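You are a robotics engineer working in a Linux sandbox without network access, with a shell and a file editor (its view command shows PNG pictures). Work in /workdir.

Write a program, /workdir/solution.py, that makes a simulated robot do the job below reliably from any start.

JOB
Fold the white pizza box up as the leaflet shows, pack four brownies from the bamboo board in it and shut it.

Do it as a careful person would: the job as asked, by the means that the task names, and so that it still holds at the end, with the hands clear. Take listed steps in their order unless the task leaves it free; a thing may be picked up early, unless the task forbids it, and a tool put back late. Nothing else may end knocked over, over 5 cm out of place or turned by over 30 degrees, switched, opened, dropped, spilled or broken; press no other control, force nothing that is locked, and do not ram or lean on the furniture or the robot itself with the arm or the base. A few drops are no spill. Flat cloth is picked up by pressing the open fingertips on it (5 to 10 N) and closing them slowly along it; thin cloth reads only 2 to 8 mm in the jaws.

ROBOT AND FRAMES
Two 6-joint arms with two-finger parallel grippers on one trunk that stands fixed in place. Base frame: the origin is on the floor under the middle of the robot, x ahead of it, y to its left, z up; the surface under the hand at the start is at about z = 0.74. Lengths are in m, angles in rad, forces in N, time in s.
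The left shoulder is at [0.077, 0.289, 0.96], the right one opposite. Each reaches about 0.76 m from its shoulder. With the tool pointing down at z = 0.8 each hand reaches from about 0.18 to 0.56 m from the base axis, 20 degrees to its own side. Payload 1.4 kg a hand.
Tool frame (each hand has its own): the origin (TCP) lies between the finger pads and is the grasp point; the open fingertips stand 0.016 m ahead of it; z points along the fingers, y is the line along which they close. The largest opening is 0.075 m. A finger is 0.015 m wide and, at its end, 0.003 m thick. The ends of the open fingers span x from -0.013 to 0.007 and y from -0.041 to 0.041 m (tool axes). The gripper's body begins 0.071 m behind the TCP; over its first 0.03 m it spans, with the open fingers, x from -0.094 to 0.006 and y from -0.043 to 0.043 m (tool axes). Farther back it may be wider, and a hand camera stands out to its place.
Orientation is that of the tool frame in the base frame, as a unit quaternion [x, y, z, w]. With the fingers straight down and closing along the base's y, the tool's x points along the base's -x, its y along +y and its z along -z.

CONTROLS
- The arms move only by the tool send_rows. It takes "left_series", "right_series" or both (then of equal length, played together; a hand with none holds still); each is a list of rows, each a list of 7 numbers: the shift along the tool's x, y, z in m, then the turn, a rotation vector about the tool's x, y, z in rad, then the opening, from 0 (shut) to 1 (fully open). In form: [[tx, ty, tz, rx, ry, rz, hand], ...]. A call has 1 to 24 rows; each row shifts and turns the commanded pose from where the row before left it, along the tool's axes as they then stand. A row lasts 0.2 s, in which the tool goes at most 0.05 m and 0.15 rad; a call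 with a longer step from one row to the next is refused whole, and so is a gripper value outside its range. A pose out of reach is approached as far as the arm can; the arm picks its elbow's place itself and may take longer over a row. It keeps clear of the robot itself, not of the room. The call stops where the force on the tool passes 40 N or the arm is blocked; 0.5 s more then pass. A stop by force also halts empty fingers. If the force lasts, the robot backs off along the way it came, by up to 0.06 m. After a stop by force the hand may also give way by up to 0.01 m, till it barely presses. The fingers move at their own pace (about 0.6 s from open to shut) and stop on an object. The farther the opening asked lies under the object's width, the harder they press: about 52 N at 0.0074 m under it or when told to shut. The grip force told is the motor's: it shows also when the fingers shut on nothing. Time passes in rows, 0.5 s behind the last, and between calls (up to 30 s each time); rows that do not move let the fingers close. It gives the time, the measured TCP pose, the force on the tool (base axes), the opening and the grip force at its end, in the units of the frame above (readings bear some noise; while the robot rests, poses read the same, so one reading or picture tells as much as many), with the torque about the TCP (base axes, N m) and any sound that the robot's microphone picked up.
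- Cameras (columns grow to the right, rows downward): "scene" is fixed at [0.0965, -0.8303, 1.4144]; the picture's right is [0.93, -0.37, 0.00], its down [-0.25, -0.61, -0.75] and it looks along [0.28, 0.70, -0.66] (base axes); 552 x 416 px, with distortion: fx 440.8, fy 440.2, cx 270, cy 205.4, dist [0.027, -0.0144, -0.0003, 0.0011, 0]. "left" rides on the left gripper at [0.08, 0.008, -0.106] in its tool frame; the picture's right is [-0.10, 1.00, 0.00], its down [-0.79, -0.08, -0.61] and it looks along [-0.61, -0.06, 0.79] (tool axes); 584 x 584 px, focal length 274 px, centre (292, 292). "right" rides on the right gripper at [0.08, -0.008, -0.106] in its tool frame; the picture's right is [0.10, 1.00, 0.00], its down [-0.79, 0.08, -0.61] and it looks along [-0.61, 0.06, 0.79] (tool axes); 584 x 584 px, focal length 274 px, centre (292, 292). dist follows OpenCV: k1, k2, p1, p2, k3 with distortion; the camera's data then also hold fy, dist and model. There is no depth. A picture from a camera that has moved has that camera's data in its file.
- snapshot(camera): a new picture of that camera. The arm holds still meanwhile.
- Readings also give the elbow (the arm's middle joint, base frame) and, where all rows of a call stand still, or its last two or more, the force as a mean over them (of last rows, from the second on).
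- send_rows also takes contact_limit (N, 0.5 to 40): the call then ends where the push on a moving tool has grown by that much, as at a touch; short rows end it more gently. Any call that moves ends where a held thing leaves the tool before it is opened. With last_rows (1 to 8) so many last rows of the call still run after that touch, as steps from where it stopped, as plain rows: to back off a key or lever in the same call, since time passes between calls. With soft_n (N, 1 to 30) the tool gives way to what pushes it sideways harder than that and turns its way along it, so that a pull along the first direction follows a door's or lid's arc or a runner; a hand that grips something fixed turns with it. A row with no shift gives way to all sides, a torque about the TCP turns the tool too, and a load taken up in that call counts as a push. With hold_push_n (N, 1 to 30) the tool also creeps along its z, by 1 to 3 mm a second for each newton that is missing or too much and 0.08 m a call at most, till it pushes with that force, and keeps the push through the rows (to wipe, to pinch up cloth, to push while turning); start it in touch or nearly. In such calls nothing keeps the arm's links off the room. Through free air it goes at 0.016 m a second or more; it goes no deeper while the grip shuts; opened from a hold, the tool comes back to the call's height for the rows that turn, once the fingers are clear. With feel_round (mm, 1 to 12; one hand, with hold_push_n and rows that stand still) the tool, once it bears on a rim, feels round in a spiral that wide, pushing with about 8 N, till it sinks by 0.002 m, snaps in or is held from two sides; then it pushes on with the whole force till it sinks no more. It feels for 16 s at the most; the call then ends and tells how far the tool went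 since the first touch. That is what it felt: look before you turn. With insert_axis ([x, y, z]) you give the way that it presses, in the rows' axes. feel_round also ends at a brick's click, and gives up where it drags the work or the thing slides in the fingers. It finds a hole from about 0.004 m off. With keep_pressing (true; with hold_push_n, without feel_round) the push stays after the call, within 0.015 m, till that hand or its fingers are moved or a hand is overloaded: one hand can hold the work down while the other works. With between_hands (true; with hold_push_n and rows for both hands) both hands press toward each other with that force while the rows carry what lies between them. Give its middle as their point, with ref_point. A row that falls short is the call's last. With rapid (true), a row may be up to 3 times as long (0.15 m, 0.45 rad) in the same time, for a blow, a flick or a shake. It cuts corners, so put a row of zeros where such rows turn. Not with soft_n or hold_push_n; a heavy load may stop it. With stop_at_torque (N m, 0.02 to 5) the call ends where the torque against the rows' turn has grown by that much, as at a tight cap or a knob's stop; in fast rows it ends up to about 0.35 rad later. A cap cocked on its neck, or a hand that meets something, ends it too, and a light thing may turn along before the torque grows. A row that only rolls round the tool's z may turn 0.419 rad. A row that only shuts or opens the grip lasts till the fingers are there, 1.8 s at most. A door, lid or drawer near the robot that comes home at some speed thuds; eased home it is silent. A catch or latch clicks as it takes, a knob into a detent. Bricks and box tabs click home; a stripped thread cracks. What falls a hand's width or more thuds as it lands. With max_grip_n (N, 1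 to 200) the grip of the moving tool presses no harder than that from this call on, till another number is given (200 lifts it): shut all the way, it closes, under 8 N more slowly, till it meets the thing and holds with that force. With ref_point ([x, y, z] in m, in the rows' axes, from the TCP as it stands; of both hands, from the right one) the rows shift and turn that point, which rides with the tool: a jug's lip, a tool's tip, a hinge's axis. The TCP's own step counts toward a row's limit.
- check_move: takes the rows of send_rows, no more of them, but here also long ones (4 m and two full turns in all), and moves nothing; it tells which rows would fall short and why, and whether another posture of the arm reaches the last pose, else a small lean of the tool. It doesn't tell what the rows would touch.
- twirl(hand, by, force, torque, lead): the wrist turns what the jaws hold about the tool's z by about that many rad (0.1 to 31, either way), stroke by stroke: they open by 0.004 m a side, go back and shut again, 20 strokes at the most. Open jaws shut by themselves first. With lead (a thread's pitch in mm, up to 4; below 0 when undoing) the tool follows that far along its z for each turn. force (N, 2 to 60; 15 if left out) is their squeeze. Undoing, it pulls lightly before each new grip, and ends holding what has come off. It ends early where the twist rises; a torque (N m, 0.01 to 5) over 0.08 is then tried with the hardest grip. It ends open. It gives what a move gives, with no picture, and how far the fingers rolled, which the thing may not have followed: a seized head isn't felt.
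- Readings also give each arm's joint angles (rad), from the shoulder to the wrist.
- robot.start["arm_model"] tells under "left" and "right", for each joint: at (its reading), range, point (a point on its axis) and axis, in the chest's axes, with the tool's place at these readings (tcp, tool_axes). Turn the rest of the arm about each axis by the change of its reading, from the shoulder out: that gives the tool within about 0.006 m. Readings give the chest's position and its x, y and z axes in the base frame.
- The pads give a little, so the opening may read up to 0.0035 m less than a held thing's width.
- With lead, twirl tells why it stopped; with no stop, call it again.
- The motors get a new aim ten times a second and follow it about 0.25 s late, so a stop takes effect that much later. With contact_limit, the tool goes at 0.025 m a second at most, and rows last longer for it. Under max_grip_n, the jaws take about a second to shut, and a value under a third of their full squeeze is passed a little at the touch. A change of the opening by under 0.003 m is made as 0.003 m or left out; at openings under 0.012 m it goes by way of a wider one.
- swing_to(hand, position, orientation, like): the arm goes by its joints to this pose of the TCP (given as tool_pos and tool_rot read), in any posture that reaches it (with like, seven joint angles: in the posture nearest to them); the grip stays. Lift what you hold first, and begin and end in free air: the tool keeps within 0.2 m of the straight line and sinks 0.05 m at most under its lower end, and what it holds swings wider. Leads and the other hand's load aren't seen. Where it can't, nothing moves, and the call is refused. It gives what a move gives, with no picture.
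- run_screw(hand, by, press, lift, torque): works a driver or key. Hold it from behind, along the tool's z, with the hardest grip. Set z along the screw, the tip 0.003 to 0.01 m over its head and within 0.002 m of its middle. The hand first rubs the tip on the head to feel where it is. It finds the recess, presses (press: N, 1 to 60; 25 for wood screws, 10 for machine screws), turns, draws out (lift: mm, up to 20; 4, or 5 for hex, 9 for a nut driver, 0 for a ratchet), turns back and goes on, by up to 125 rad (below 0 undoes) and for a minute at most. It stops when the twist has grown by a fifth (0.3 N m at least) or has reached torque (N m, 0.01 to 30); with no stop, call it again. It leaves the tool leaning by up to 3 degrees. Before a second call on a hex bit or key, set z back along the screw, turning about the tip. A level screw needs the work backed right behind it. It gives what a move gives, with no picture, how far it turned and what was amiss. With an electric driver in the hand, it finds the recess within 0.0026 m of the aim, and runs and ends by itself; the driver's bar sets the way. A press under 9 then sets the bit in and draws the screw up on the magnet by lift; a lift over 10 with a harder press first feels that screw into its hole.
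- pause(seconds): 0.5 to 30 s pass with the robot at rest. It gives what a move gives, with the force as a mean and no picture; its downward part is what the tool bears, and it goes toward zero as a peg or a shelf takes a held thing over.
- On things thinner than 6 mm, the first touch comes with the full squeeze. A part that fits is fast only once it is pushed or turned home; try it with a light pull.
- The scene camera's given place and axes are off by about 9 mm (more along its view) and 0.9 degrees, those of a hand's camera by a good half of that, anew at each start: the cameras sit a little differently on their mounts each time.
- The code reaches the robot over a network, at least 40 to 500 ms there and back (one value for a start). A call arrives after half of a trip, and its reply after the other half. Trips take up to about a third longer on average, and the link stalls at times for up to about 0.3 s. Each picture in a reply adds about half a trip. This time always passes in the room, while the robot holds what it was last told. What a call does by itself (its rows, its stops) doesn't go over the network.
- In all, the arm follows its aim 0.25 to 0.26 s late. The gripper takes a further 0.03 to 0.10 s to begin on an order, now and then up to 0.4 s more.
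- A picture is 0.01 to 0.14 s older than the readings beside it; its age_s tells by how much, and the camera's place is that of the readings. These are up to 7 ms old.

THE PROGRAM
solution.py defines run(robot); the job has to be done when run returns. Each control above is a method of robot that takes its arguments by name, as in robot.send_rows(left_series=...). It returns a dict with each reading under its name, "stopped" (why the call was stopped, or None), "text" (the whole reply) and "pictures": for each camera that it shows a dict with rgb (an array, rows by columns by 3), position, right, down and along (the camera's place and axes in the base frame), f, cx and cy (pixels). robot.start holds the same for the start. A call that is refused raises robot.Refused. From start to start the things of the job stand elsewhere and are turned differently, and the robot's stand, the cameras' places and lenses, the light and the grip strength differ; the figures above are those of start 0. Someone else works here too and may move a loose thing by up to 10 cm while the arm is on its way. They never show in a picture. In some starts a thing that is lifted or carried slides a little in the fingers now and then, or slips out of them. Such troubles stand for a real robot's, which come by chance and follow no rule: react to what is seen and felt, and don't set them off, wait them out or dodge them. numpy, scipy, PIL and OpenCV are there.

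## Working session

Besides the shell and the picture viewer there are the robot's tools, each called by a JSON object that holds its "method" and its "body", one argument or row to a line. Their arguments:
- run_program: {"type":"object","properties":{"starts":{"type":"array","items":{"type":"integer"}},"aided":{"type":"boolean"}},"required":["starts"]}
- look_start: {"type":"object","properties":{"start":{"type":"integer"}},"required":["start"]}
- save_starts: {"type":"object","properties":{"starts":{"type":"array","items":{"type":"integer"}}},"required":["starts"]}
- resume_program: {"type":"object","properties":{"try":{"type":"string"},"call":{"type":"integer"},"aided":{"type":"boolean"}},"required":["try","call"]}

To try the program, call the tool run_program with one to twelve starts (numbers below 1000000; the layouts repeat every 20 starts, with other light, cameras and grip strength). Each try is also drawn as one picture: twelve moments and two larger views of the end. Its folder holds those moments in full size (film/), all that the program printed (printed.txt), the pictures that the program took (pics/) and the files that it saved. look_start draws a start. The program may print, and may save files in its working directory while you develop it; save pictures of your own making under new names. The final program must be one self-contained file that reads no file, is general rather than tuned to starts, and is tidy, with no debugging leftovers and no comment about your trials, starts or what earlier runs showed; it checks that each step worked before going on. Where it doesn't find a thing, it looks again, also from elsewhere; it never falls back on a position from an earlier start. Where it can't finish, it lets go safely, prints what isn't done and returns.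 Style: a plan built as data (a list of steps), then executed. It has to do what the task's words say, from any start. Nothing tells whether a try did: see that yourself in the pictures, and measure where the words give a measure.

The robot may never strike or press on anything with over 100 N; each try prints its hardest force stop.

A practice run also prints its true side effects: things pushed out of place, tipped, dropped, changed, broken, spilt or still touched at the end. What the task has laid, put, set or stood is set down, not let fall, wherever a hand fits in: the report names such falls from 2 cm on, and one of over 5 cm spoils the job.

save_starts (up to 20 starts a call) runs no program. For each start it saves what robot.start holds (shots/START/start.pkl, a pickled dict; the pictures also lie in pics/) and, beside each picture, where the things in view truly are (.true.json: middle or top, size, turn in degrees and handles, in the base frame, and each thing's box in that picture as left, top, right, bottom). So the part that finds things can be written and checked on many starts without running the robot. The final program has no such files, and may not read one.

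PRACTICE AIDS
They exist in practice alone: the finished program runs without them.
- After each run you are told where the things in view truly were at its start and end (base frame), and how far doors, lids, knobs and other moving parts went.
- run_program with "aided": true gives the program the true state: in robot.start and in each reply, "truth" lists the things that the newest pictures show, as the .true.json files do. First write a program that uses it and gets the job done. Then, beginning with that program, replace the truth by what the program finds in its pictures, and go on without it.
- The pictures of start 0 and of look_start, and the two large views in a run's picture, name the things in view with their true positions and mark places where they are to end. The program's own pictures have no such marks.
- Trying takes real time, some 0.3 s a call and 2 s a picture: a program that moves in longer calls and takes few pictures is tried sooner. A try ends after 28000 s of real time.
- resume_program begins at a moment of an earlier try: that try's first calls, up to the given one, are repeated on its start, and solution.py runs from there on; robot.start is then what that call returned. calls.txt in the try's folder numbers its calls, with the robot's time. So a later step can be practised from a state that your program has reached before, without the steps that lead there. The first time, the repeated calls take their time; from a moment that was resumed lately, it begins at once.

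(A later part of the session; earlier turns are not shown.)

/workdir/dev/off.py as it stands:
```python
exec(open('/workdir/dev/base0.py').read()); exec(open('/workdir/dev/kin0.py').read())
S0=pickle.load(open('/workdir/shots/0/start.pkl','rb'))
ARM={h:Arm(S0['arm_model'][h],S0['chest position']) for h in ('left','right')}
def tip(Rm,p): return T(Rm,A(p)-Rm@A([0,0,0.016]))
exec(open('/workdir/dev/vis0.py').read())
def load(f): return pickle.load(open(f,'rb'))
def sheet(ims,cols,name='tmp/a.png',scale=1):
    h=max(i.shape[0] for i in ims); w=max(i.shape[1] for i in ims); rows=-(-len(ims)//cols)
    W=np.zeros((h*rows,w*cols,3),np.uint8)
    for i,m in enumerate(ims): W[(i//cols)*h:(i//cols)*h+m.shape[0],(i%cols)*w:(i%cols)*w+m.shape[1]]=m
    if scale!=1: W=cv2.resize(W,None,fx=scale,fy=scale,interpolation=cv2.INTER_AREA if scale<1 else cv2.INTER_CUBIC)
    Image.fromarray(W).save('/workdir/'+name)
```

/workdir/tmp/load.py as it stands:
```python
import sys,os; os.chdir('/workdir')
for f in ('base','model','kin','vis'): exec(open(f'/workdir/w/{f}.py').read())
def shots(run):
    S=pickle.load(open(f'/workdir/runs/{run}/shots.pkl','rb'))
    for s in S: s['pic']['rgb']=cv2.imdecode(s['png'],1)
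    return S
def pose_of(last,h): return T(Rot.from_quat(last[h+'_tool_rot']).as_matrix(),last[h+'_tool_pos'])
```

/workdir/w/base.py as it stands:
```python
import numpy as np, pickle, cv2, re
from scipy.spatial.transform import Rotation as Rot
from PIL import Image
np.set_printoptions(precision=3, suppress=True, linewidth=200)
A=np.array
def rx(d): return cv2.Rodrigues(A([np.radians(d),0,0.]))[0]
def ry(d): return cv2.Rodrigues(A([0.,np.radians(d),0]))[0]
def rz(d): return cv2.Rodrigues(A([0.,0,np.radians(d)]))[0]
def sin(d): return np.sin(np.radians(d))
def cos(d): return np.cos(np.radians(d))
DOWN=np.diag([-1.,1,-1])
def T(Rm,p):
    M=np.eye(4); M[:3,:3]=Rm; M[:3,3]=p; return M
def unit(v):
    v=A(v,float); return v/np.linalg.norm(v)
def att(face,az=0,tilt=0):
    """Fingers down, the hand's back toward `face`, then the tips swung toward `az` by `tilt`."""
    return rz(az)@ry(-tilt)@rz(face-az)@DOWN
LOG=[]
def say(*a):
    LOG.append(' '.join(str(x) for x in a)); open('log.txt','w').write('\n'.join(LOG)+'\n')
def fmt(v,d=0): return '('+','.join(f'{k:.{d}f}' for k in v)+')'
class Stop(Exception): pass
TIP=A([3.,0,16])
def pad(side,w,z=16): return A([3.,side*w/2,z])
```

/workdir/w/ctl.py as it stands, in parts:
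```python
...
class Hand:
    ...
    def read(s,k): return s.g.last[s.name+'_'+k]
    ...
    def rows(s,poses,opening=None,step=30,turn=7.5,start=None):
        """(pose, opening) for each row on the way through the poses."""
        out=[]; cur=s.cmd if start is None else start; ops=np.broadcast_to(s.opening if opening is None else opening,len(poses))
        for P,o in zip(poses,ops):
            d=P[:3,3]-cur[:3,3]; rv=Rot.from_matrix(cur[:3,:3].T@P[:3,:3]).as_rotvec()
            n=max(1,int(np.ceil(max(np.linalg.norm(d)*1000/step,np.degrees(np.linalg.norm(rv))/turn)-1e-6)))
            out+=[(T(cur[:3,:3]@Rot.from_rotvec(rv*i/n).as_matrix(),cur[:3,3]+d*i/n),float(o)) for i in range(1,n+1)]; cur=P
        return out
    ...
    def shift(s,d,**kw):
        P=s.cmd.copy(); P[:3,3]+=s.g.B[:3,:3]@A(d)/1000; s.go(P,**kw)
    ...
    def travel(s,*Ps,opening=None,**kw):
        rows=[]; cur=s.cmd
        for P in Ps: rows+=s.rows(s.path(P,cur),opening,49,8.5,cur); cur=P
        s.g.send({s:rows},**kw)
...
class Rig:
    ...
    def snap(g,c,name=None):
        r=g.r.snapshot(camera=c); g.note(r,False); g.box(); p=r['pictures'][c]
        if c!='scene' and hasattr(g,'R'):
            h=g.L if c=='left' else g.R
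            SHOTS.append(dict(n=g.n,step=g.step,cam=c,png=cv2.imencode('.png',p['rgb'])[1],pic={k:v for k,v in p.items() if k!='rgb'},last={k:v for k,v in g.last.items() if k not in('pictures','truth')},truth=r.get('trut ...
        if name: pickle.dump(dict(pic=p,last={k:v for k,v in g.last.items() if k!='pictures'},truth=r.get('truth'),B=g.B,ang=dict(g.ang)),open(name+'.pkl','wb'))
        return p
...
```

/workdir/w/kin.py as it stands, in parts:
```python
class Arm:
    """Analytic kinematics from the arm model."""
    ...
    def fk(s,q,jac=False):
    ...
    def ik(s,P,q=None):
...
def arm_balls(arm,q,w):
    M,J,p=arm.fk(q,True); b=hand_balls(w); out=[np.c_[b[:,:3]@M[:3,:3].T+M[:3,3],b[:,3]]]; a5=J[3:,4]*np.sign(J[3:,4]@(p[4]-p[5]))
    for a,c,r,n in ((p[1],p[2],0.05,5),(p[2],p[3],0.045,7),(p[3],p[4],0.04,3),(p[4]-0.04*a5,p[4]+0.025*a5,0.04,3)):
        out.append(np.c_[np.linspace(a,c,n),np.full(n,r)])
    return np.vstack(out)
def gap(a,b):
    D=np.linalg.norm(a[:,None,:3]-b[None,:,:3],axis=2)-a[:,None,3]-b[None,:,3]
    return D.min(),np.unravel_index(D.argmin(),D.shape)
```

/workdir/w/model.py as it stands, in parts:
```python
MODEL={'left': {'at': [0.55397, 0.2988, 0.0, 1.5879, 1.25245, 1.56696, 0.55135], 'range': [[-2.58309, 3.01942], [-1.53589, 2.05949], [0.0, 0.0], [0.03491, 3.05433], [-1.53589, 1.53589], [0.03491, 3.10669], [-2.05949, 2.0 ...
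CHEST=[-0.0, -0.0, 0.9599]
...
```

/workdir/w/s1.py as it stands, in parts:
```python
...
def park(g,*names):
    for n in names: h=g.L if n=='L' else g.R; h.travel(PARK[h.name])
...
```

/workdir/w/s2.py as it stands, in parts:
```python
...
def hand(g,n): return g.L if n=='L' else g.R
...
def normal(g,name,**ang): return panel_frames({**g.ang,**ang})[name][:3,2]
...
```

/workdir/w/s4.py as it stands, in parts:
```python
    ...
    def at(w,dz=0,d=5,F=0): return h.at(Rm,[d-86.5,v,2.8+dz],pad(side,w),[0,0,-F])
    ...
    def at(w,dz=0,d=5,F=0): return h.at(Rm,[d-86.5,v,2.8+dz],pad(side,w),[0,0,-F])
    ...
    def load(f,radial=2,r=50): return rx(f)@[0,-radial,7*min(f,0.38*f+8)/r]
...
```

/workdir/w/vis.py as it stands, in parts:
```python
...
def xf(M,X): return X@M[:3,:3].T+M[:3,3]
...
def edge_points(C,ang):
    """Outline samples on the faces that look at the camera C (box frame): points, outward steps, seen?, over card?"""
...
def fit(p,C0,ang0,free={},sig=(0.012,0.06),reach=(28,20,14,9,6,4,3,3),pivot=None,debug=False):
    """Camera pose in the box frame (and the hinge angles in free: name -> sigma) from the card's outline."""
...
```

```bash
cd /workdir; cat > w/s8.py <<'E'
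def dance(g,n,N=22):
    h=hand(g,n); rng=np.random.default_rng(1); g.snap('scene'); poses=[]
    while len(poses)<N:
        Rm=att(rng.uniform(-110,110),rng.uniform(-180,180),rng.uniform(0,50))
        p=[rng.uniform(-90,100),rng.uniform(-280,100) if n=='R' else rng.uniform(-20,130),rng.uniform(45,130)]
        P=h.at(Rm,p); q,m=h.arm.ik(P)
        if m<0.08: continue
        b=arm_balls(h.arm,q,0.06); o=hand(g,'L' if n=='R' else 'R')
        if (b[:,2]-b[:,3]).min()<0.775 or gap(b,arm_balls(o.arm,o.q,0.075))[0]<0.05 or (b[:,0]+b[:,3]).max()>0.57 or (b[:15,0]-b[:15,3]).min()<0.21: continue
        C=np.linalg.inv(g.B)@P@h.M; X,_,seen,_,_=edge_points(C,{}); Xc=xf(np.linalg.inv(C),X); uv=Xc[:,:2]/Xc[:,2:]*274+292
        if (seen&(Xc[:,2]>0.03)&(uv>0).all(1)&(uv[:,0]<584)&(uv[:,1]<330)).sum()<130: continue
        poses.append((q,P))
    q=h.q
    while poses:
        q,P=poses.pop(int(np.argmin([np.abs(a-q).max() for a,_ in poses])))
        up=lambda X:T(X[:3,:3],[X[0,3],X[1,3],max(X[2,3],0.85)])
        h.travel(*[X for X in (up(h.cmd),up(P)) if h.arm.ik(X)[1]>0],P,opening=rng.choice([0,30,55,75]),max_grip_n=10); g.snap(h.name)
    h.shift([0,0,30]); park(g,n)
E
./b "(park,'L'),(dance,'R'),(dance,'L')"; cat tools/dry.py | head -50
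```

```text
"""Dry run: kinematic stand-in for the robot; prints joint margin, hand-hand gap, platform gap per call."""
import glob
for f in ['w/base.py','w/model.py','w/kin.py','w/vis.py','w/ctl.py']+sorted(glob.glob('w/s*.py')): exec(open(f).read())
ARM={h:Arm(MODEL[h],CHEST) for h in ('left','right')}
def say(*a):
    if VERB or a[0] in('unreachable',): print(*a)
VERB=False
def plat(b):
    d=np.c_[np.maximum(b[:,0]-0.18,0),np.maximum(b[:,2]-0.89,0)]; return (np.linalg.norm(d,axis=1)-b[:,3])[b[:,0]>0.1].min()
class Fake:
    def __init__(s,P):
        s.P={k:v.copy() for k,v in P.items()}; s.w={'left':75,'right':75}; s.q={h:ARM[h].ik(P[h])[0] for h in P}; s.start=s.out(); s.reset()
    def reset(s): s.worst={}
    def out(s):
        o={'time':5,'text':'','stopped':None}
        for h,P in s.P.items():
            o.update({h+'_tool_pos':P[:3,3].copy(),h+'_tool_rot':Rot.from_matrix(P[:3,:3]).as_quat(),h+'_width':s.w[h]/1000,h+'_joint angles':np.insert(s.q[h],2,0),h+'_ft_force':[0,0,13.],h+'_torque':[0,0,0.],h+'_grip_force':0})
        return o
    def pause(s,**k): return s.out()
    def swing_to(s,**k): return s.out()
    def snapshot(s,camera): return dict(s.out(),pictures={camera:None})
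    def low(s,k,v,info):
        if v<s.worst.get(k,(9e9,))[0]: s.worst[k]=(round(float(v)),info)
    def send_rows(s,left_series=None,right_series=None,**kw):
        ser={h:r for h,r in (('left',left_series),('right',right_series)) if r}
        for i in range(len(next(iter(ser.values())))):
            for h,r in ser.items():
                s.P[h]=s.P[h]@T(Rot.from_rotvec(r[i][3:6]).as_matrix(),r[i][:3]); s.w[h]=r[i][6]*75
                q,m=ARM[h].ik(s.P[h],s.q[h])
                if m>-8: s.q[h]=q
                s.low(h[0]+'q',np.degrees(m),(s.g.n,'j',int(np.minimum(q-ARM[h].rng[:,0],ARM[h].rng[:,1]-q).argmin())))
                s.low(h[0]+'plat',plat(arm_balls(ARM[h],s.q[h],s.w[h]/1000))*1000,s.g.n)
            d,ij=gap(*[arm_balls(ARM[h],s.q[h],s.w[h]/1000) for h in ('left','right')]); s.low('gap',d*1000,(s.g.n,*map(int,ij)))
        return s.out()
Hand.look=lambda s,*a,**k:None
Hand.show=lambda s,tag='':None
class _B(dict): pass
def rig(B=(0.385,-0.195,0),ang={},P=None):
    f=Fake(P or PARK); g=Rig(f); f.g=g; g.B=T(rz(B[2]),[B[0],B[1],0.74]); g.ang={k:0 for k in KEY}; g.ang.update(ang); return g
def dry(g,*steps):
    for st in steps:
        g.r.reset()
        try: st[0](g,*st[1:])
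        except Stop: print('STOP')
        print(st[0].__name__,*st[1:],g.r.worst)
```

{"method": "run_program", "body": {
  "starts": [1,3,8],
  "aided": true
}}

```text
start 1: the program ran to its end; ended at 152 s after 97 calls; force stops 0; side effects: none; picture: runs/055_start1/film.png
truly, at the start (base frame, m): white pizza box middle [0.383, -0.185, 0.741], turned -172.0 degrees; brownie middle [0.425, 0.077, 0.762], turned -86.0 degrees; white pizza box inside top [0.384, -0.187, 0.743], turned -172.0 degrees; brownie middle [0.338, 0.162, 0.762], turned -84.0 degrees; brownie middle [0.423, 0.163, 0.762], turned -93.0 degrees; brownie middle [0.339, 0.077, 0.762], turned -91.0 degrees; white pizza box front wall middle [0.367, -0.07, 0.741], turned to -0.0 degrees (shut 90.0, open 0.0); white pizza box right front ear middle [0.257, -0.085, 0.741], turned to -0.0 degrees (shut 90.0, open 0.0); white pizza box wall top middle [0.363, -0.043, 0.741], turned to -0.0 degrees (shut 90.0, open 0.0); white pizza box right side middle [0.274, -0.201, 0.741], turned to 0.0 degrees (shut 90.0, open 0.0); white pizza box inner wall middle [0.359, -0.017, 0.741], turned to 0.0 degrees (shut 90.0, open 0.0); bamboo board middle [0.381, 0.12, 0.746], turned -88.0 degrees; white pizza box left front ear middle [0.476, -0.053, 0.741], turned to -0.0 degrees (shut 90.0, open 0.0); white pizza box left side middle [0.493, -0.169, 0.741], turned to 0.0 degrees (shut 90.0, open 0.0); white pizza box back wall middle [0.4, -0.3, 0.741], turned to -0.0 degrees (shut 90.0, open 0.0); white pizza box right back ear middle [0.291, -0.315, 0.741], turned to 0.0 degrees (shut 90.0, open 0.0)
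truly, at the end (base frame, m): white pizza box middle [0.383, -0.185, 0.741], turned -172.0 degrees; brownie middle [0.425, 0.077, 0.762], turned -86.0 degrees; white pizza box inside top [0.384, -0.187, 0.743], turned -172.0 degrees; brownie middle [0.338, 0.162, 0.762], turned -84.0 degrees; brownie middle [0.423, 0.163, 0.762], turned -93.0 degrees; brownie middle [0.339, 0.077, 0.762], turned -91.0 degrees; bamboo board middle [0.381, 0.12, 0.746], turned -88.0 degrees; white pizza box right back ear middle [0.291, -0.315, 0.741], turned to 0.0 degrees (shut 90.0, open 0.0); white pizza box right lid wing middle [0.317, -0.427, 0.741], turned to 0.0 degrees (shut 90.0, open 0.0); white pizza box back wall middle [0.4, -0.3, 0.741], turned to -0.0 degrees (shut 90.0, open 0.0); white pizza box lid middle [0.416, -0.409, 0.741], turned to 0.0 degrees (shut 90.0, open 0.0); white pizza box right side middle [0.274, -0.201, 0.741], turned to 0.0 degrees (shut 90.0, open 0.0); white pizza box inner wall middle [0.359, -0.017, 0.741], turned to 0.0 degrees (shut 90.0, open 0.0); white pizza box wall top middle [0.363, -0.043, 0.741], turned to -0.0 degrees (shut 90.0, open 0.0); white pizza box lid flap middle [0.431, -0.514, 0.741], turned to 0.0 degrees (shut 90.0, open 0.0); white pizza box left lid wing middle [0.516, -0.398, 0.741], turned to 0.0 degrees (shut 90.0, open 0.0)
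truly, parts that move: white pizza box front wall turns from 90 (shut) to 0 (open) degrees: -0 at the start, -0 to -0 on the way, -0 at the end; white pizza box right front ear turns from 90 (shut) to 0 (open) degrees: -0 at the start, -0 to -0 on the way, -0 at the end; white pizza box wall top turns from 90 (shut) to 0 (open) degrees: -0 at the start, -0 to -0 on the way, -0 at the end; white pizza box right side turns from 90 (shut) to 0 (open) degrees: 0 at the start, 0 to 0 on the way, 0 at the end; white pizza box inner wall turns from 90 (shut) to 0 (open) degrees: 0 at the start, 0 to 0 on the way, 0 at the end; white pizza box left front ear turns from 90 (shut) to 0 (open) degrees: -0 at the start, -0 to -0 on the way, -0 at the end; white pizza box left side turns from 90 (shut) to 0 (open) degrees: 0 at the start, 0 to 0 on the way, 0 at the end; white pizza box back wall turns from 90 (shut) to 0 (open) degrees: -0 at the start, -0 to -0 on the way, -0 at the end

start 3: the program ran to its end; ended at 135 s after 97 calls; force stops 0; side effects: none; picture: runs/055_start3/film.png
truly, at the start (base frame, m): white pizza box middle [0.383, -0.2, 0.741], turned -172.0 degrees; brownie middle [0.343, 0.173, 0.762], turned -86.0 degrees; white pizza box inside top [0.383, -0.202, 0.743], turned -172.0 degrees; brownie middle [0.428, 0.172, 0.762], turned -95.0 degrees; brownie middle [0.427, 0.086, 0.762], turned -88.0 degrees; brownie middle [0.341, 0.088, 0.762], turned -93.0 degrees; bamboo board middle [0.385, 0.13, 0.746], turned -90.0 degrees; white pizza box right side middle [0.273, -0.215, 0.741], turned to 0.0 degrees (shut 90.0, open 0.0); white pizza box right front ear middle [0.258, -0.099, 0.741], turned to -0.0 degrees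 (shut 90.0, open 0.0); white pizza box front wall middle [0.367, -0.086, 0.741], turned to -0.0 degrees (shut 90.0, open 0.0); white pizza box wall top middle [0.364, -0.058, 0.741], turned to -0.0 degrees (shut 90.0, open 0.0); white pizza box inner wall middle [0.36, -0.032, 0.741], turned to 0.0 degrees (shut 90.0, open 0.0); white pizza box right back ear middle [0.289, -0.329, 0.741], turned to 0.0 degrees (shut 90.0, open 0.0); white pizza box back wall middle [0.399, -0.315, 0.741], turned to -0.0 degrees (shut 90.0, open 0.0); white pizza box left side middle [0.493, -0.185, 0.741], turned to 0.0 degrees (shut 90.0, open 0.0); white pizza box left front ear middle [0.477, -0.069, 0.741], turned to -0.0 degrees (shut 90.0, open 0.0)
truly, at the end (base frame, m): white pizza box middle [0.383, -0.2, 0.741], turned -172.0 degrees; brownie middle [0.343, 0.173, 0.762], turned -86.0 degrees; white pizza box inside top [0.383, -0.202, 0.743], turned -172.0 degrees; brownie middle [0.427, 0.086, 0.762], turned -88.0 degrees; bamboo board middle [0.385, 0.13, 0.746], turned -90.0 degrees; white pizza box right back ear middle [0.289, -0.329, 0.741], turned to 0.0 degrees (shut 90.0, open 0.0); white pizza box right lid wing middle [0.314, -0.441, 0.741], turned to 0.0 degrees (shut 90.0, open 0.0); white pizza box back wall middle [0.399, -0.315, 0.741], turned to -0.0 degrees (shut 90.0, open 0.0); white pizza box lid middle [0.414, -0.425, 0.741], turned to 0.0 degrees (shut 90.0, open 0.0); white pizza box right side middle [0.273, -0.215, 0.741], turned to 0.0 degrees (shut 90.0, open 0.0); white pizza box inner wall middle [0.36, -0.032, 0.741], turned to 0.0 degrees (shut 90.0, open 0.0); white pizza box lid flap middle [0.428, -0.529, 0.741], turned to 0.0 degrees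 (shut 90.0, open 0.0); white pizza box left back ear middle [0.508, -0.3, 0.741], turned to 0.0 degrees (shut 90.0, open 0.0); white pizza box wall top middle [0.364, -0.058, 0.741], turned to -0.0 degrees (shut 90.0, open 0.0); white pizza box left lid wing middle [0.514, -0.414, 0.741], turned to 0.0 degrees (shut 90.0, open 0.0); white pizza box front wall middle [0.367, -0.086, 0.741], turned to -0.0 degrees (shut 90.0, open 0.0)
truly, parts that move: white pizza box right side turns from 90 (shut) to 0 (open) degrees: 0 at the start, 0 to 0 on the way, 0 at the end; white pizza box right front ear turns from 90 (shut) to 0 (open) degrees: -0 at the start, -0 to -0 on the way, -0 at the end; white pizza box front wall turns from 90 (shut) to 0 (open) degrees: -0 at the start, -0 to -0 on the way, -0 at the end; white pizza box wall top turns from 90 (shut) to 0 (open) degrees: -0 at the start, -0 to -0 on the way, -0 at the end; white pizza box inner wall turns from 90 (shut) to 0 (open) degrees: 0 at the start, 0 to 0 on the way, 0 at the end; white pizza box right back ear turns from 90 (shut) to 0 (open) degrees: 0 at the start, 0 to 0 on the way, 0 at the end; white pizza box back wall turns from 90 (shut) to 0 (open) degrees: -0 at the start, -0 to -0 on the way, -0 at the end; white pizza box left side turns from 90 (shut) to 0 (open) degrees: 0 at the start, 0 to 0 on the way, 0 at the end

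start 8: the program ran to its end; ended at 159 s after 97 calls; force stops 0; side effects: none; picture: runs/055_start8/film.png
truly, at the start (base frame, m): white pizza box middle [0.376, -0.173, 0.741], turned -176.0 degrees; brownie middle [0.345, 0.077, 0.762], turned -82.0 degrees; white pizza box inside top [0.376, -0.175, 0.743], turned -176.0 degrees; brownie middle [0.415, 0.176, 0.762], turned -84.0 degrees; brownie middle [0.331, 0.161, 0.762], turned -75.0 degrees; brownie middle [0.43, 0.091, 0.762], turned -77.0 degrees; white pizza box front wall middle [0.368, -0.058, 0.741], turned to -0.0 degrees (shut 90.0, open 0.0); white pizza box right front ear middle [0.258, -0.064, 0.741], turned to -0.0 degrees (shut 90.0, open 0.0); white pizza box wall top middle [0.366, -0.031, 0.741], turned to -0.0 degrees (shut 90.0, open 0.0); white pizza box right side middle [0.266, -0.181, 0.741], turned to 0.0 degrees (shut 90.0, open 0.0); white pizza box inner wall middle [0.364, -0.004, 0.741], turned to 0.0 degrees (shut 90.0, open 0.0); bamboo board middle [0.381, 0.126, 0.746], turned -79.0 degrees; white pizza box left front ear middle [0.478, -0.048, 0.741], turned to -0.0 degrees (shut 90.0, open 0.0); white pizza box left side middle [0.487, -0.166, 0.741], turned to 0.0 degrees (shut 90.0, open 0.0); white pizza box back wall middle [0.384, -0.289, 0.741], turned to -0.0 degrees (shut 90.0, open 0.0); white pizza box right back ear middle [0.274, -0.296, 0.741], turned to 0.0 degrees (shut 90.0, open 0.0)
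truly, at the end (base frame, m): white pizza box middle [0.376, -0.173, 0.741], turned -176.0 degrees; brownie middle [0.345, 0.077, 0.762], turned -82.0 degrees; white pizza box inside top [0.376, -0.175, 0.743], turned -176.0 degrees; brownie middle [0.415, 0.176, 0.762], turned -84.0 degrees; brownie middle [0.331, 0.161, 0.762], turned -75.0 degrees; brownie middle [0.43, 0.091, 0.762], turned -77.0 degrees; bamboo board middle [0.381, 0.126, 0.746], turned -79.0 degrees; white pizza box right lid wing middle [0.292, -0.41, 0.741], turned to 0.0 degrees (shut 90.0, open 0.0); white pizza box right back ear middle [0.274, -0.296, 0.741], turned to 0.0 degrees (shut 90.0, open 0.0); white pizza box lid middle [0.392, -0.399, 0.741], turned to 0.0 degrees (shut 90.0, open 0.0); white pizza box back wall middle [0.384, -0.289, 0.741], turned to -0.0 degrees (shut 90.0, open 0.0); white pizza box inner wall middle [0.364, -0.004, 0.741], turned to 0.0 degrees (shut 90.0, open 0.0); white pizza box lid flap middle [0.4, -0.505, 0.741], turned to 0.0 degrees (shut 90.0, open 0.0); white pizza box right side middle [0.266, -0.181, 0.741], turned to 0.0 degrees (shut 90.0, open 0.0); white pizza box wall top middle [0.366, -0.031, 0.741], turned to -0.0 degrees (shut 90.0, open 0.0); white pizza box left lid wing middle [0.493, -0.395, 0.741], turned to 0.0 degrees (shut 90.0, open 0.0)
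truly, parts that move: white pizza box front wall turns from 90 (shut) to 0 (open) degrees: -0 at the start, -0 to -0 on the way, -0 at the end; white pizza box right front ear turns from 90 (shut) to 0 (open) degrees: -0 at the start, -0 to -0 on the way, -0 at the end; white pizza box wall top turns from 90 (shut) to 0 (open) degrees: -0 at the start, -0 to -0 on the way, -0 at the end; white pizza box right side turns from 90 (shut) to 0 (open) degrees: 0 at the start, 0 to 0 on the way, 0 at the end; white pizza box inner wall turns from 90 (shut) to 0 (open) degrees: 0 at the start, 0 to 0 on the way, 0 at the end; white pizza box left front ear turns from 90 (shut) to 0 (open) degrees: -0 at the start, -0 to -0 on the way, -0 at the end; white pizza box left side turns from 90 (shut) to 0 (open) degrees: 0 at the start, 0 to 0 on the way, 0 at the end; white pizza box back wall turns from 90 (shut) to 0 (open) degrees: -0 at the start, -0 to -0 on the way, -0 at the end
```

```bash
cd /workdir; cat > tmp/a3.py <<'E'
exec(open('/workdir/tmp/load.py').read())
ARM={h:Arm(MODEL[h],CHEST) for h in ('left','right')}
out={}
rng=np.random.default_rng(0)
for run in ('055_start1','055_start3','055_start8'):
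    S=shots(run); B=S[0]['B']; R=[]
    for s in S:
        h=s['cam']; P=pose_of(s['last'],h); X=np.linalg.inv(B)@P; best=None
        q=ARM[h].ik(P,A(s['last'][h+'_joint angles'])[[0,1,3,4,5,6]])[0]; _,J,_=ARM[h].fk(q,True)
        prev=[r['dq'] for r in R if r['h']==h]
        for k in range(12):
            dq=(np.median(prev,0) if prev else np.zeros(6))+rng.normal(size=6)*np.radians([.5,.5,.5,2,2,2])*(k>0); e=J@dq
            X0=np.linalg.inv(B)@T(Rot.from_rotvec(e[3:]).as_matrix()@P[:3,:3],P[:3,3]+e[:3])
            r=fit(s['pic'],X0@s['M'],{},sig=(0.015,0.08),pivot=X0[:3,3])
            if r and (best is None or r['n']>best['n']): best=r
            if best and best['n']>0.8*best['of']: break
        Pt=B@best['C']@np.linalg.inv(s['M']); e=np.r_[Pt[:3,3]-P[:3,3],Rot.from_matrix(Pt[:3,:3]@P[:3,:3].T).as_rotvec()]
        W=np.kron(np.eye(2),B[:3,:3])
        R.append(dict(h=h,q=q,P=P,Pt=Pt,e=e,J=J,dq=np.linalg.solve(J,e),n=best['n'],of=best['of'],cov=W@best['cov']@W.T,M=s['M'],cmd=s['cmd'],C=best['C'],qc=ARM[h].ik(s['cmd'],q)[0]))
        if run=='055_start3': print(h[0],best['n'],best['of'],k,'q',fmt(np.degrees(q)),'e',fmt(e[:3]*1000,1),fmt(np.degrees(e[3:]),1),'dq',fmt(np.degrees(R[-1]['dq']),1))
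    out[run]=(B,R)
pickle.dump(out,open('tmp/cal.pkl','wb'))
E
time python3 tmp/a3.py
```

```text
r 215 226 0 q (-6,29,90,51,95,54) e (3.4,-1.6,0.9) (0.7,-1.1,-7.2) dq (-0.4,-0.6,0.9,-0.7,0.4,6.8)
r 178 184 0 q (-17,36,97,41,87,52) e (4.2,-1.9,0.2) (0.3,-0.1,-7.2) dq (-0.4,-0.2,0.4,-0.5,0.4,6.8)
r 233 235 0 q (-17,32,100,45,92,59) e (4.3,-1.6,-0.1) (0.1,-0.8,-7.0) dq (-0.4,-0.4,0.7,-0.8,0.2,6.6)
r 258 259 0 q (-11,20,110,49,104,67) e (5.4,-3.2,0.1) (-0.7,-2.2,-7.1) dq (-0.6,-0.3,0.3,-0.5,0.3,6.8)
r 286 287 0 q (-4,22,99,60,99,88) e (4.7,-5.7,-0.1) (-0.9,-1.6,-7.2) dq (-0.6,-0.6,0.7,-0.8,0.6,6.7)
r 161 161 0 q (-8,32,87,66,123,88) e (5.8,-4.1,-0.2) (-1.3,-4.4,-5.9) dq (-0.4,-0.5,0.7,-1.1,0.2,6.7)
r 300 300 0 q (15,13,114,54,128,73) e (4.4,-3.1,0.1) (0.3,-5.2,-5.8) dq (-0.6,-1.1,1.2,-1.2,0.9,6.7)
r 294 311 0 q (27,29,99,67,114,105) e (7.1,-2.8,-0.9) (-0.8,-4.7,-6.3) dq (-0.1,-0.7,1.2,-1.2,1.2,7.3)
r 212 222 0 q (-3,25,114,32,74,78) e (4.3,-3.4,0.7) (0.4,1.6,-6.9) dq (-0.3,-0.5,0.5,-0.3,0.9,6.8)
r 144 145 0 q (-9,30,110,17,96,45) e (3.7,0.6,1.2) (1.9,-1.4,-7.1) dq (-0.1,-0.3,0.5,-0.6,0.7,7.4)
r 208 217 0 q (26,34,95,50,91,44) e (1.9,0.3,-0.8) (-1.1,-1.2,-7.0) dq (0.0,-0.9,1.4,-1.0,1.6,7.0)
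r 238 257 0 q (-9,31,98,52,89,14) e (1.2,0.1,-0.4) (-0.7,-0.5,-7.2) dq (-0.5,-0.7,1.0,-1.1,0.6,6.7)
r 211 213 0 q (-25,50,70,71,80,4) e (3.3,-0.0,-1.6) (-1.4,1.3,-6.8) dq (-0.3,0.1,0.1,-0.8,0.6,6.8)
r 171 175 0 q (-28,44,83,54,82,-20) e (0.2,3.1,-2.4) (-0.2,0.6,-6.9) dq (-0.2,-0.1,0.8,-1.2,0.3,6.8)
r 464 465 0 q (-15,19,105,56,64,-50) e (-4.6,-1.4,0.2) (-0.1,2.3,-6.7) dq (-0.7,-0.6,1.0,-1.0,0.6,6.6)
r 310 314 0 q (-10,32,104,41,89,-59) e (-4.8,-0.5,0.1) (-0.1,-0.7,-7.3) dq (-0.5,-0.6,1.0,-1.2,0.4,6.8)
r 389 412 0 q (0,21,120,45,108,-49) e (-4.1,-1.4,-1.0) (-1.3,-3.7,-6.7) dq (-0.6,-1.0,1.5,-2.0,0.6,6.5)
r 320 323 0 q (22,43,85,69,100,-28) e (-2.9,0.0,-0.7) (-2.0,-3.7,-6.3) dq (0.0,-1.3,2.1,-2.3,1.4,7.1)
r 259 267 0 q (23,38,94,59,131,-1) e (-0.5,-1.1,-2.6) (0.2,-6.2,-5.2) dq (-0.3,-0.9,1.5,-2.0,1.3,6.9)
r 201 204 0 q (14,41,92,70,67,-70) e (-3.8,-4.3,0.5) (-4.2,0.2,-5.6) dq (-0.1,-1.4,2.0,-2.3,1.5,7.2)
r 276 278 0 q (12,15,126,33,61,-74) e (-6.8,-5.0,-0.9) (-1.0,2.5,-6.3) dq (-0.3,-1.0,1.5,-1.2,1.1,6.8)
r 376 380 0 q (-9,5,147,7,55,-90) e (-6.4,-3.7,-1.3) (2.1,3.1,-6.1) dq (-0.7,-0.8,0.9,-0.8,0.4,7.0)
l 515 516 0 q (49,44,75,40,72,-21) e (3.0,-1.2,-4.4) (0.7,-2.8,-3.9) dq (0.5,0.6,-0.3,-0.2,1.2,-4.3)
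l 443 444 0 q (53,38,82,26,75,0) e (2.6,-0.1,-5.7) (1.5,-3.3,-3.5) dq (0.5,0.8,-0.5,0.1,1.2,-4.6)
l 409 411 0 q (54,39,92,3,81,10) e (3.0,0.8,-5.3) (2.2,-3.6,-2.8) dq (0.4,0.7,-0.5,0.2,1.2,-4.8)
l 322 322 0 q (36,55,66,32,72,33) e (1.1,1.8,-5.2) (1.8,-2.5,-3.7) dq (0.4,0.8,-1.1,0.7,1.1,-4.5)
l 385 392 0 q (53,57,56,39,84,57) e (-1.4,1.4,-8.1) (2.3,-2.5,-4.0) dq (0.6,1.3,-1.5,1.0,1.3,-4.6)
l 246 252 0 q (49,54,61,63,92,83) e (-4.0,0.9,-4.5) (1.4,-0.5,-4.8) dq (0.7,1.1,-1.2,0.8,1.1,-4.2)
l 342 350 0 q (54,61,46,73,90,73) e (-3.2,1.7,-6.5) (1.2,-0.5,-4.7) dq (0.7,1.3,-1.1,0.5,1.1,-4.1)
l 294 300 0 q (43,59,53,65,72,95) e (-4.0,-0.1,-4.5) (0.5,-1.6,-4.6) dq (0.6,1.2,-1.8,1.0,1.3,-4.3)
l 332 347 0 q (55,54,64,50,74,107) e (-4.3,0.4,-6.4) (0.8,-2.0,-4.6) dq (0.6,1.3,-1.6,1.1,1.2,-4.5)
l 237 245 0 q (51,65,38,61,102,98) e (-3.1,0.3,-6.4) (2.7,-0.2,-4.3) dq (0.4,2.7,-4.4,2.7,0.6,-4.4)
l 166 167 0 q (46,64,43,67,110,100) e (-2.8,0.2,-6.5) (2.6,1.4,-4.0) dq (0.3,3.2,-5.0,3.2,0.4,-4.1)
l 261 264 0 q (57,56,57,63,113,109) e (-4.0,0.4,-4.8) (2.6,0.6,-4.2) dq (0.5,1.5,-1.9,1.3,0.7,-4.1)
l 189 193 0 q (53,79,14,67,118,104) e (-3.1,1.3,-7.7) (3.5,0.6,-3.6) dq (0.2,761794638301726.2,-1559136596416488.0,797341958114762.5,0.5,-4.3)
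l 355 357 0 q (52,61,40,79,95,50) e (-1.6,0.7,-4.6) (1.4,-0.6,-4.8) dq (0.8,1.1,-1.1,0.3,1.4,-4.0)
l 281 282 0 q (56,63,47,54,126,29) e (2.3,2.3,-2.6) (3.5,0.4,-3.6) dq (0.1,1.5,-1.8,0.7,0.6,-4.7)
l 440 441 0 q (50,63,40,57,76,-6) e (1.8,-0.7,-5.4) (1.0,-2.6,-4.1) dq (0.6,0.8,-0.7,0.0,1.2,-4.4)
l 378 378 0 q (57,60,54,67,79,-31) e (3.8,-1.2,-4.2) (-0.3,-1.4,-4.4) dq (0.4,0.3,0.3,-0.8,1.1,-4.0)
l 422 443 0 q (36,49,86,16,49,-34) e (3.9,-1.5,-4.1) (0.2,-3.9,-2.8) dq (0.4,0.4,-0.2,-0.4,0.9,-4.4)
l 348 350 0 q (53,42,86,6,89,-46) e (0.9,-3.2,-2.7) (2.4,-3.1,-3.5) dq (0.5,0.8,-0.2,-0.4,0.5,-4.9)
l 390 397 0 q (42,41,92,11,67,78) e (-2.7,0.2,-6.5) (2.0,-3.2,-3.4) dq (0.6,0.7,-1.0,1.3,1.3,-4.8)
l 565 573 0 q (46,37,97,21,65,82) e (-2.7,0.7,-5.7) (1.1,-3.0,-3.7) dq (0.6,0.6,-0.9,0.9,1.4,-4.5)
l 457 460 0 q (52,40,95,11,78,95) e (-2.0,1.6,-7.9) (2.3,-2.8,-3.4) dq (0.4,0.9,-0.9,1.1,1.3,-4.6)
real	0m17.307s
user	0m15.829s
sys	0m0.536s
```

```bash
cd /workdir; cat > tmp/a4.py <<'E'
exec(open('/workdir/tmp/load.py').read())
ARM={h:Arm(MODEL[h],CHEST) for h in ('left','right')}
out=pickle.load(open('tmp/cal.pkl','rb'))
def sk(v): return A([[0,-v[2],v[1]],[v[2],0,-v[0]],[-v[1],v[0],0]])
def cols(r,B,which):
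    P=r['P']; J=r['J']; R=P[:3,:3]; c={}; M,_,pts=ARM[r['h']].fk(r['q'],True)
    c['off']=(J,np.radians([1,1,1,2,2,5]))
    cam=R@r['M'][:3,3]
    c['mpos']=(np.r_[R,np.zeros((3,3))],[.002]*3)
    c['mrot']=(np.r_[sk(cam)@R,R],[.012]*3)
    com=P[:3,3]+R@[-.04,0,-.12]; tq=np.zeros(6)
    for pt,m,k in ((com,1.,6),(pts[3],0.8,3),((pts[2]+pts[3])/2,0.6,3),((pts[1]+pts[2])/2,1.2,2)):
        for j in range(k): tq[j]+=np.cross(pt-pts[j],[0,0,-9.8*m])@J[3:,j]
    c['sag']=((J*tq)[:,1:5],[.003,.003,.01,.01])
    c['back']=(J*np.sign(r['qc']-r['q']),[.005]*6)
    c['scale']=(J*(r['q']-ARM[r['h']].at),[.01]*6)
    c['base']=(np.r_[np.c_[np.eye(3),-sk(P[:3,3]-pts[0])],np.c_[np.zeros((3,3)),np.eye(3)]],[.002]*3+[.005]*3)
    sh=np.r_[np.c_[np.eye(3),np.cross([0,0,1],P[:3,3]-B[:3,3])],np.c_[np.zeros((3,3)),[0,0,1]]]
    return np.hstack([c[k][0] for k in which]),np.concatenate([c[k][1] for k in which]),sh
for which in (['off'],['off','mrot'],['off','mrot','mpos'],['off','mrot','mpos','sag'],['off','mrot','mpos','sag','back'],['off','mrot','mpos','sag','scale'],['off','mrot','mpos','sag','base']):
  print(which)
  for run,(B,R) in out.items():
    n=len(cols(R[0],B,which)[1]); H=np.diag(1/np.r_[cols(R[0],B,which)[1],cols(R[0],B,which)[1],.001,.001,.002,.005]**2); b=np.zeros(2*n+4); rows=[]
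    for r in R:
        G,_,sh=cols(r,B,which); Z=np.zeros_like(G); G=np.hstack([G,Z,sh] if r['h']=='left' else [Z,G,sh])
        W=np.linalg.inv(r['cov']*2+np.diag([.0005**2]*3+[.002**2]*3)); H+=G.T@W@G; b+=G.T@W@r['e']; rows.append(G)
    x=np.linalg.solve(H,b); res=A([r['e']-G@x for r,G in zip(R,rows)])
    print('  ',run[4:],'rms',fmt(np.sqrt((res[:,:3]**2).mean(0))*1000,2),fmt(np.degrees(np.sqrt((res[:,3:]**2).mean(0))),2),'box',fmt(x[-4:]*1000,1))
    if which[-1] in('sag','back'):
        for o in (0,n): print('       off',fmt(np.degrees(x[o:o+6]),1),'mrot',fmt(np.degrees(x[o+6:o+9]),1),'mpos',fmt(x[o+9:o+12]*1000,1),'rest',fmt(x[o+12:o+n]*1000,1))
E
python3 tmp/a4.py
```

```text
['off']
   start1 rms (1.06,0.92,0.79) (0.42,0.29,0.24) box (8.7,5.2,-0.6,11.7)
   start3 rms (1.06,0.79,0.94) (0.33,0.42,0.21) box (1.6,0.1,3.3,6.0)
   start8 rms (1.38,0.96,0.98) (0.39,0.38,0.26) box (5.8,9.3,0.7,37.3)
['off', 'mrot']
   start1 rms (1.01,0.96,0.75) (0.32,0.28,0.20) box (8.8,5.4,-0.2,11.7)
   start3 rms (1.01,0.78,0.89) (0.30,0.33,0.18) box (1.8,-0.7,2.9,5.1)
   start8 rms (1.19,0.93,0.77) (0.30,0.28,0.19) box (5.6,10.1,0.2,35.8)
['off', 'mrot', 'mpos']
   start1 rms (0.95,0.91,0.74) (0.28,0.30,0.19) box (9.3,5.4,-1.1,11.5)
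   start3 rms (1.09,0.79,0.93) (0.30,0.34,0.17) box (2.1,-0.8,2.2,5.0)
   start8 rms (1.18,0.92,0.77) (0.28,0.29,0.19) box (5.9,10.2,-0.9,36.7)
['off', 'mrot', 'mpos', 'sag']
   start1 rms (0.80,0.85,0.69) (0.27,0.27,0.18) box (9.1,5.3,-0.7,11.3)
       off (1.0,-0.4,-0.5,-0.2,0.4,-0.4) mrot (-0.1,-0.2,-0.0) mpos (0.7,0.1,1.1) rest (0.5,3.3,8.1,11.9)
       off (-0.3,-0.4,-0.1,2.0,0.9,-1.3) mrot (-0.2,0.4,0.1) mpos (-0.5,-0.3,-0.5) rest (0.7,1.9,14.0,7.6)
   start3 rms (0.98,0.72,0.89) (0.27,0.30,0.17) box (2.7,-1.1,0.4,5.8)
       off (0.5,0.1,-0.4,-0.1,0.5,-4.7) mrot (-0.4,-0.3,0.1) mpos (0.3,0.1,0.7) rest (0.5,1.4,6.8,15.1)
       off (-0.2,-1.7,1.0,-1.2,0.8,7.3) mrot (0.2,-0.0,0.1) mpos (0.2,0.3,-0.5) rest (1.7,2.4,12.7,2.4)
   start8 rms (1.06,0.89,0.72) (0.26,0.24,0.18) box (5.2,9.9,1.4,35.8)
       off (3.3,-0.3,-0.9,-3.6,3.4,-2.9) mrot (-0.5,0.0,0.2) mpos (-0.1,-0.8,1.0) rest (0.4,2.4,8.8,11.7)
       off (-1.1,0.3,-0.4,1.7,1.8,0.7) mrot (-0.6,0.2,0.3) mpos (-0.2,-1.1,0.6) rest (-0.3,2.6,11.5,9.4)
['off', 'mrot', 'mpos', 'sag', 'back']
   start1 rms (0.80,0.83,0.68) (0.26,0.26,0.18) box (9.1,5.1,-0.8,11.2)
       off (1.0,-0.5,-0.7,-0.1,0.4,-0.4) mrot (-0.1,-0.2,-0.0) mpos (0.7,0.1,1.1) rest (0.6,4.0,7.6,12.0,-0.7,-0.1,0.5,0.8,-0.8,-1.8)
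       off (-0.3,-0.4,-0.1,2.1,0.9,-1.2) mrot (-0.2,0.4,0.1) mpos (-0.5,-0.3,-0.4) rest (0.7,1.6,15.4,7.3,-0.0,0.2,1.0,0.7,-0.2,-0.6)
   start3 rms (0.93,0.65,0.82) (0.26,0.29,0.17) box (2.6,-1.0,0.3,5.9)
       off (0.5,0.3,-0.4,-0.2,0.5,-4.7) mrot (-0.4,-0.3,0.1) mpos (0.2,0.1,0.2) rest (0.3,1.2,8.1,22.7,0.8,0.3,-1.1,-0.9,2.4,0.0)
       off (-0.2,-1.7,0.8,-1.2,0.7,7.3) mrot (0.2,-0.0,0.1) mpos (0.1,0.4,-0.5) rest (1.5,3.1,12.5,-4.9,0.2,0.7,0.0,0.3,-2.1,0.6)
   start8 rms (1.06,0.94,0.69) (0.25,0.24,0.16) box (4.8,9.9,1.5,36.0)
       off (3.3,-0.3,-0.9,-3.6,3.4,-2.9) mrot (-0.5,0.0,0.3) mpos (-0.1,-0.8,1.1) rest (0.4,2.3,8.3,9.8,0.9,-0.1,0.5,0.3,0.1,0.5)
       off (-1.1,0.4,-0.6,1.8,1.8,0.7) mrot (-0.6,0.2,0.3) mpos (-0.2,-1.1,0.9) rest (-0.3,2.9,11.4,2.1,0.3,0.1,0.1,-0.4,-2.1,-0.7)
['off', 'mrot', 'mpos', 'sag', 'scale']
   start1 rms (0.80,0.82,0.71) (0.28,0.28,0.20) box (7.3,4.1,-0.6,7.4)
   start3 rms (0.96,0.75,0.81) (0.27,0.30,0.17) box (2.6,-1.6,0.3,4.6)
   start8 rms (1.02,0.85,0.73) (0.27,0.25,0.22) box (3.2,8.7,0.5,31.8)
['off', 'mrot', 'mpos', 'sag', 'base']
   start1 rms (0.69,0.77,0.46) (0.10,0.19,0.12) box (2.1,0.6,-0.8,0.5)
   start3 rms (0.79,0.58,0.63) (0.11,0.18,0.12) box (0.2,-0.7,-0.0,2.8)
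   start8 rms (0.74,0.77,0.45) (0.09,0.16,0.11) box (0.3,0.9,0.3,16.3)
```

```bash
cd /workdir; python3 - <<'E'
s=open('tmp/a4.py').read()
s=s.replace("    sh=np.r_","    c['tr']=(c['base'][0][:,:3],[.01]*3); c['tilt']=(c['base'][0][:,3:5],[.02]*2); c['ttr']=(np.r_[R,np.zeros((3,3))],[.01]*3)\n    sh=np.r_")
s=s[:s.index("for which in")]+"for which in (['off','mrot','mpos','sag','tr'],['off','mrot','mpos','sag','tilt'],['off','mrot','mpos','sag','tr','tilt'],['off','mrot','mpos','sag','tr','tilt','back'],['off','mrot','mpos','sag','tr','tilt','scale']):"+s[s.index("\n  print(which)"):]
s=s.replace("in('sag','back')","in('tilt',) and len(which)>5")
open('tmp/a5.py','w').write(s)
E
python3 tmp/a5.py
```

```text
['off', 'mrot', 'mpos', 'sag', 'tr']
   start1 rms (0.83,0.87,0.68) (0.25,0.28,0.18) box (0.2,0.0,0.0,-0.2)
   start3 rms (0.99,0.73,0.88) (0.26,0.30,0.17) box (0.0,-0.0,0.1,0.4)
   start8 rms (0.83,0.86,0.72) (0.24,0.22,0.16) box (-0.0,-0.0,0.2,1.8)
['off', 'mrot', 'mpos', 'sag', 'tilt']
   start1 rms (0.84,0.81,0.54) (0.07,0.23,0.13) box (6.4,4.0,-1.5,7.1)
   start3 rms (0.82,0.58,0.62) (0.10,0.18,0.12) box (0.1,-2.5,-0.1,1.7)
   start8 rms (1.09,0.99,0.44) (0.15,0.25,0.14) box (2.2,8.0,-0.1,30.7)
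['off', 'mrot', 'mpos', 'sag', 'tr', 'tilt']
   start1 rms (0.70,0.78,0.46) (0.08,0.19,0.12) box (0.1,0.0,-0.1,-0.1)
       off (0.1,-0.0,-0.1,-0.4,-0.3,-0.4) mrot (-0.1,-0.2,-0.1) mpos (0.8,0.3,0.6) rest (0.4,2.4,5.5,11.1,1.8,-0.2,0.4,7.3,-14.3)
       off (0.1,0.7,-0.1,2.3,0.9,-1.6) mrot (-0.3,0.4,0.1) mpos (-0.8,-0.3,-0.8) rest (0.6,1.0,15.4,17.2,10.4,3.3,-2.8,-0.3,-21.7)
   start3 rms (0.78,0.57,0.60) (0.10,0.17,0.12) box (-0.0,-0.1,-0.0,0.5)
       off (0.2,0.4,-0.3,-0.1,-0.1,-4.5) mrot (-0.4,-0.3,0.1) mpos (0.5,0.1,0.6) rest (0.5,0.6,6.1,14.2,-0.0,-2.2,0.5,6.4,-11.6)
       off (0.2,0.7,0.1,-0.8,0.9,7.4) mrot (0.3,-0.0,0.0) mpos (-0.0,0.5,0.3) rest (0.6,1.6,15.1,17.1,-0.5,-3.6,-0.8,4.9,-26.0)
   start8 rms (0.74,0.78,0.44) (0.08,0.16,0.11) box (-0.0,-0.0,0.1,1.8)
       off (0.8,0.0,-0.3,-3.9,2.8,-3.3) mrot (-0.3,-0.1,0.2) mpos (-0.0,-0.4,0.2) rest (0.3,1.8,5.2,10.7,-14.0,-5.3,2.4,4.2,-12.3)
       off (0.5,1.0,0.3,2.0,2.1,0.4) mrot (-0.6,0.2,0.2) mpos (-0.3,-0.9,0.0) rest (0.0,0.1,12.3,17.8,10.3,1.9,-0.9,6.6,-19.0)
['off', 'mrot', 'mpos', 'sag', 'tr', 'tilt', 'back']
   start1 rms (0.67,0.76,0.45) (0.08,0.19,0.12) box (0.1,0.0,-0.1,-0.1)
   start3 rms (0.73,0.50,0.57) (0.11,0.18,0.11) box (-0.0,-0.1,0.0,0.4)
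   start8 rms (0.70,0.76,0.44) (0.08,0.16,0.10) box (-0.0,-0.0,0.1,2.0)
['off', 'mrot', 'mpos', 'sag', 'tr', 'tilt', 'scale']
   start1 rms (0.69,0.77,0.46) (0.07,0.18,0.12) box (0.1,0.0,-0.1,-0.1)
   start3 rms (0.75,0.57,0.59) (0.09,0.16,0.13) box (0.0,-0.1,-0.0,0.5)
   start8 rms (0.72,0.77,0.45) (0.07,0.16,0.10) box (-0.0,-0.0,0.0,1.9)
```

```bash
cd /workdir; for r in runs/0{3,4,5}*_start0; do echo $r $(ls $r/pics 2>/dev/null| grep -c -E 'left.png|right.png') $(grep '^==' $r/log.txt | cut -d' ' -f2 | uniq | tr '\n' ' '); done; cat tmp/v.py; ls runs/053_start0/pics runs/044_start0/pics | head -70 | tr '\n' ' '
```

```text
runs/030_start0 2 slide curl park
runs/031_start0 2 pin front_up park unpin
runs/032_start0 2 pin front_up park unpin
runs/033_start0 2 pin front_up park unpin
runs/034_start0 2 pin test
runs/035_start0 3 slide pin clamp_front lift_r pinch_wall
runs/036_start0 5 slide pin clamp_front lift_r close_wall
runs/037_start0 2 close_wall
runs/038_start0 1 pin roll_over
runs/039_start0 0 hold_near
runs/040_start0 4 park hold_near press_ears drop_near roll_over
runs/041_start0 3 seat
runs/042_start0 3 seat
runs/043_start0 1 roll_over seat
runs/044_start0 3 sync seat
runs/045_start0 7 via up park raise_side fold_flat
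runs/046_start0 12 fold_flat raise_side fold_flat raise_side
runs/047_start0 0 hold_front
runs/048_start0 2 hold_front drag lift_lid drop_front shut
runs/049_start0 2 hold_front drag lift_lid drop_front shut
runs/050_start0 16 hold_front drag lift_lid drop_front hold_rim shut
runs/051_start0 24 fixd hold_front drag lift_lid drop_front hold_rim shut tuck press_lid
runs/052_start0 16 shut tuck press_lid
runs/053_start0 9 tuck press_lid
exec(open('/workdir/dev/off.py').read())
import sys
ims=[load(f)['pic']['rgb'] if f.endswith('pkl') else A(Image.open(f).convert('RGB')) for f in sys.argv[2:]]
sheet(ims,int(sys.argv[1]))
runs/044_start0/pics: 558_scene.json 558_scene.png 560_scene.json 560_scene.png 564_scene.json 564_scene.png 566_right.json 566_right.png 573_right.json 573_right.png 577_left.json 577_left.png 578_scene.json 578_scene.png  runs/053_start0/pics: 883_right.json 883_right.png 885_scene.json 885_scene.png 888_scene.json 888_scene.png 889_left.json 889_left.png 894_scene.json 894_scene.png 895_left.json 895_left.png 900_scene.json 900_scene.png 901_left.json 901_left.png 906_scene.json 906_scene.png 907_left.json 907_left.png 908_left.json 908_left.png 910_scene.json 910_scene.png 911_left.json 911_left.png 914_scene.json 914_scene.png 916_scene.json 916_scene.png 920_scene.json 920_scene.png 922_scene.json 922_scene.png 923_left.json 923_left.png 924_right.json 924_right.png 925_scene.json 925_scene.png 
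```

```bash
cd /workdir; python3 tmp/v.py 3 $(ls runs/026_start0/pics/*{right,left}.png | tail -1) $(ls runs/031_start0/pics/*{right,left}.png | tail -1) $(ls runs/040_start0/pics/*{right,left}.png | head -2) runs/053_start0/pics/889_left.png $(ls runs/051_start0/pics/*left.png | head -5 | tail -1) 2>&1 | tail -2
```

```text
(no output)
```

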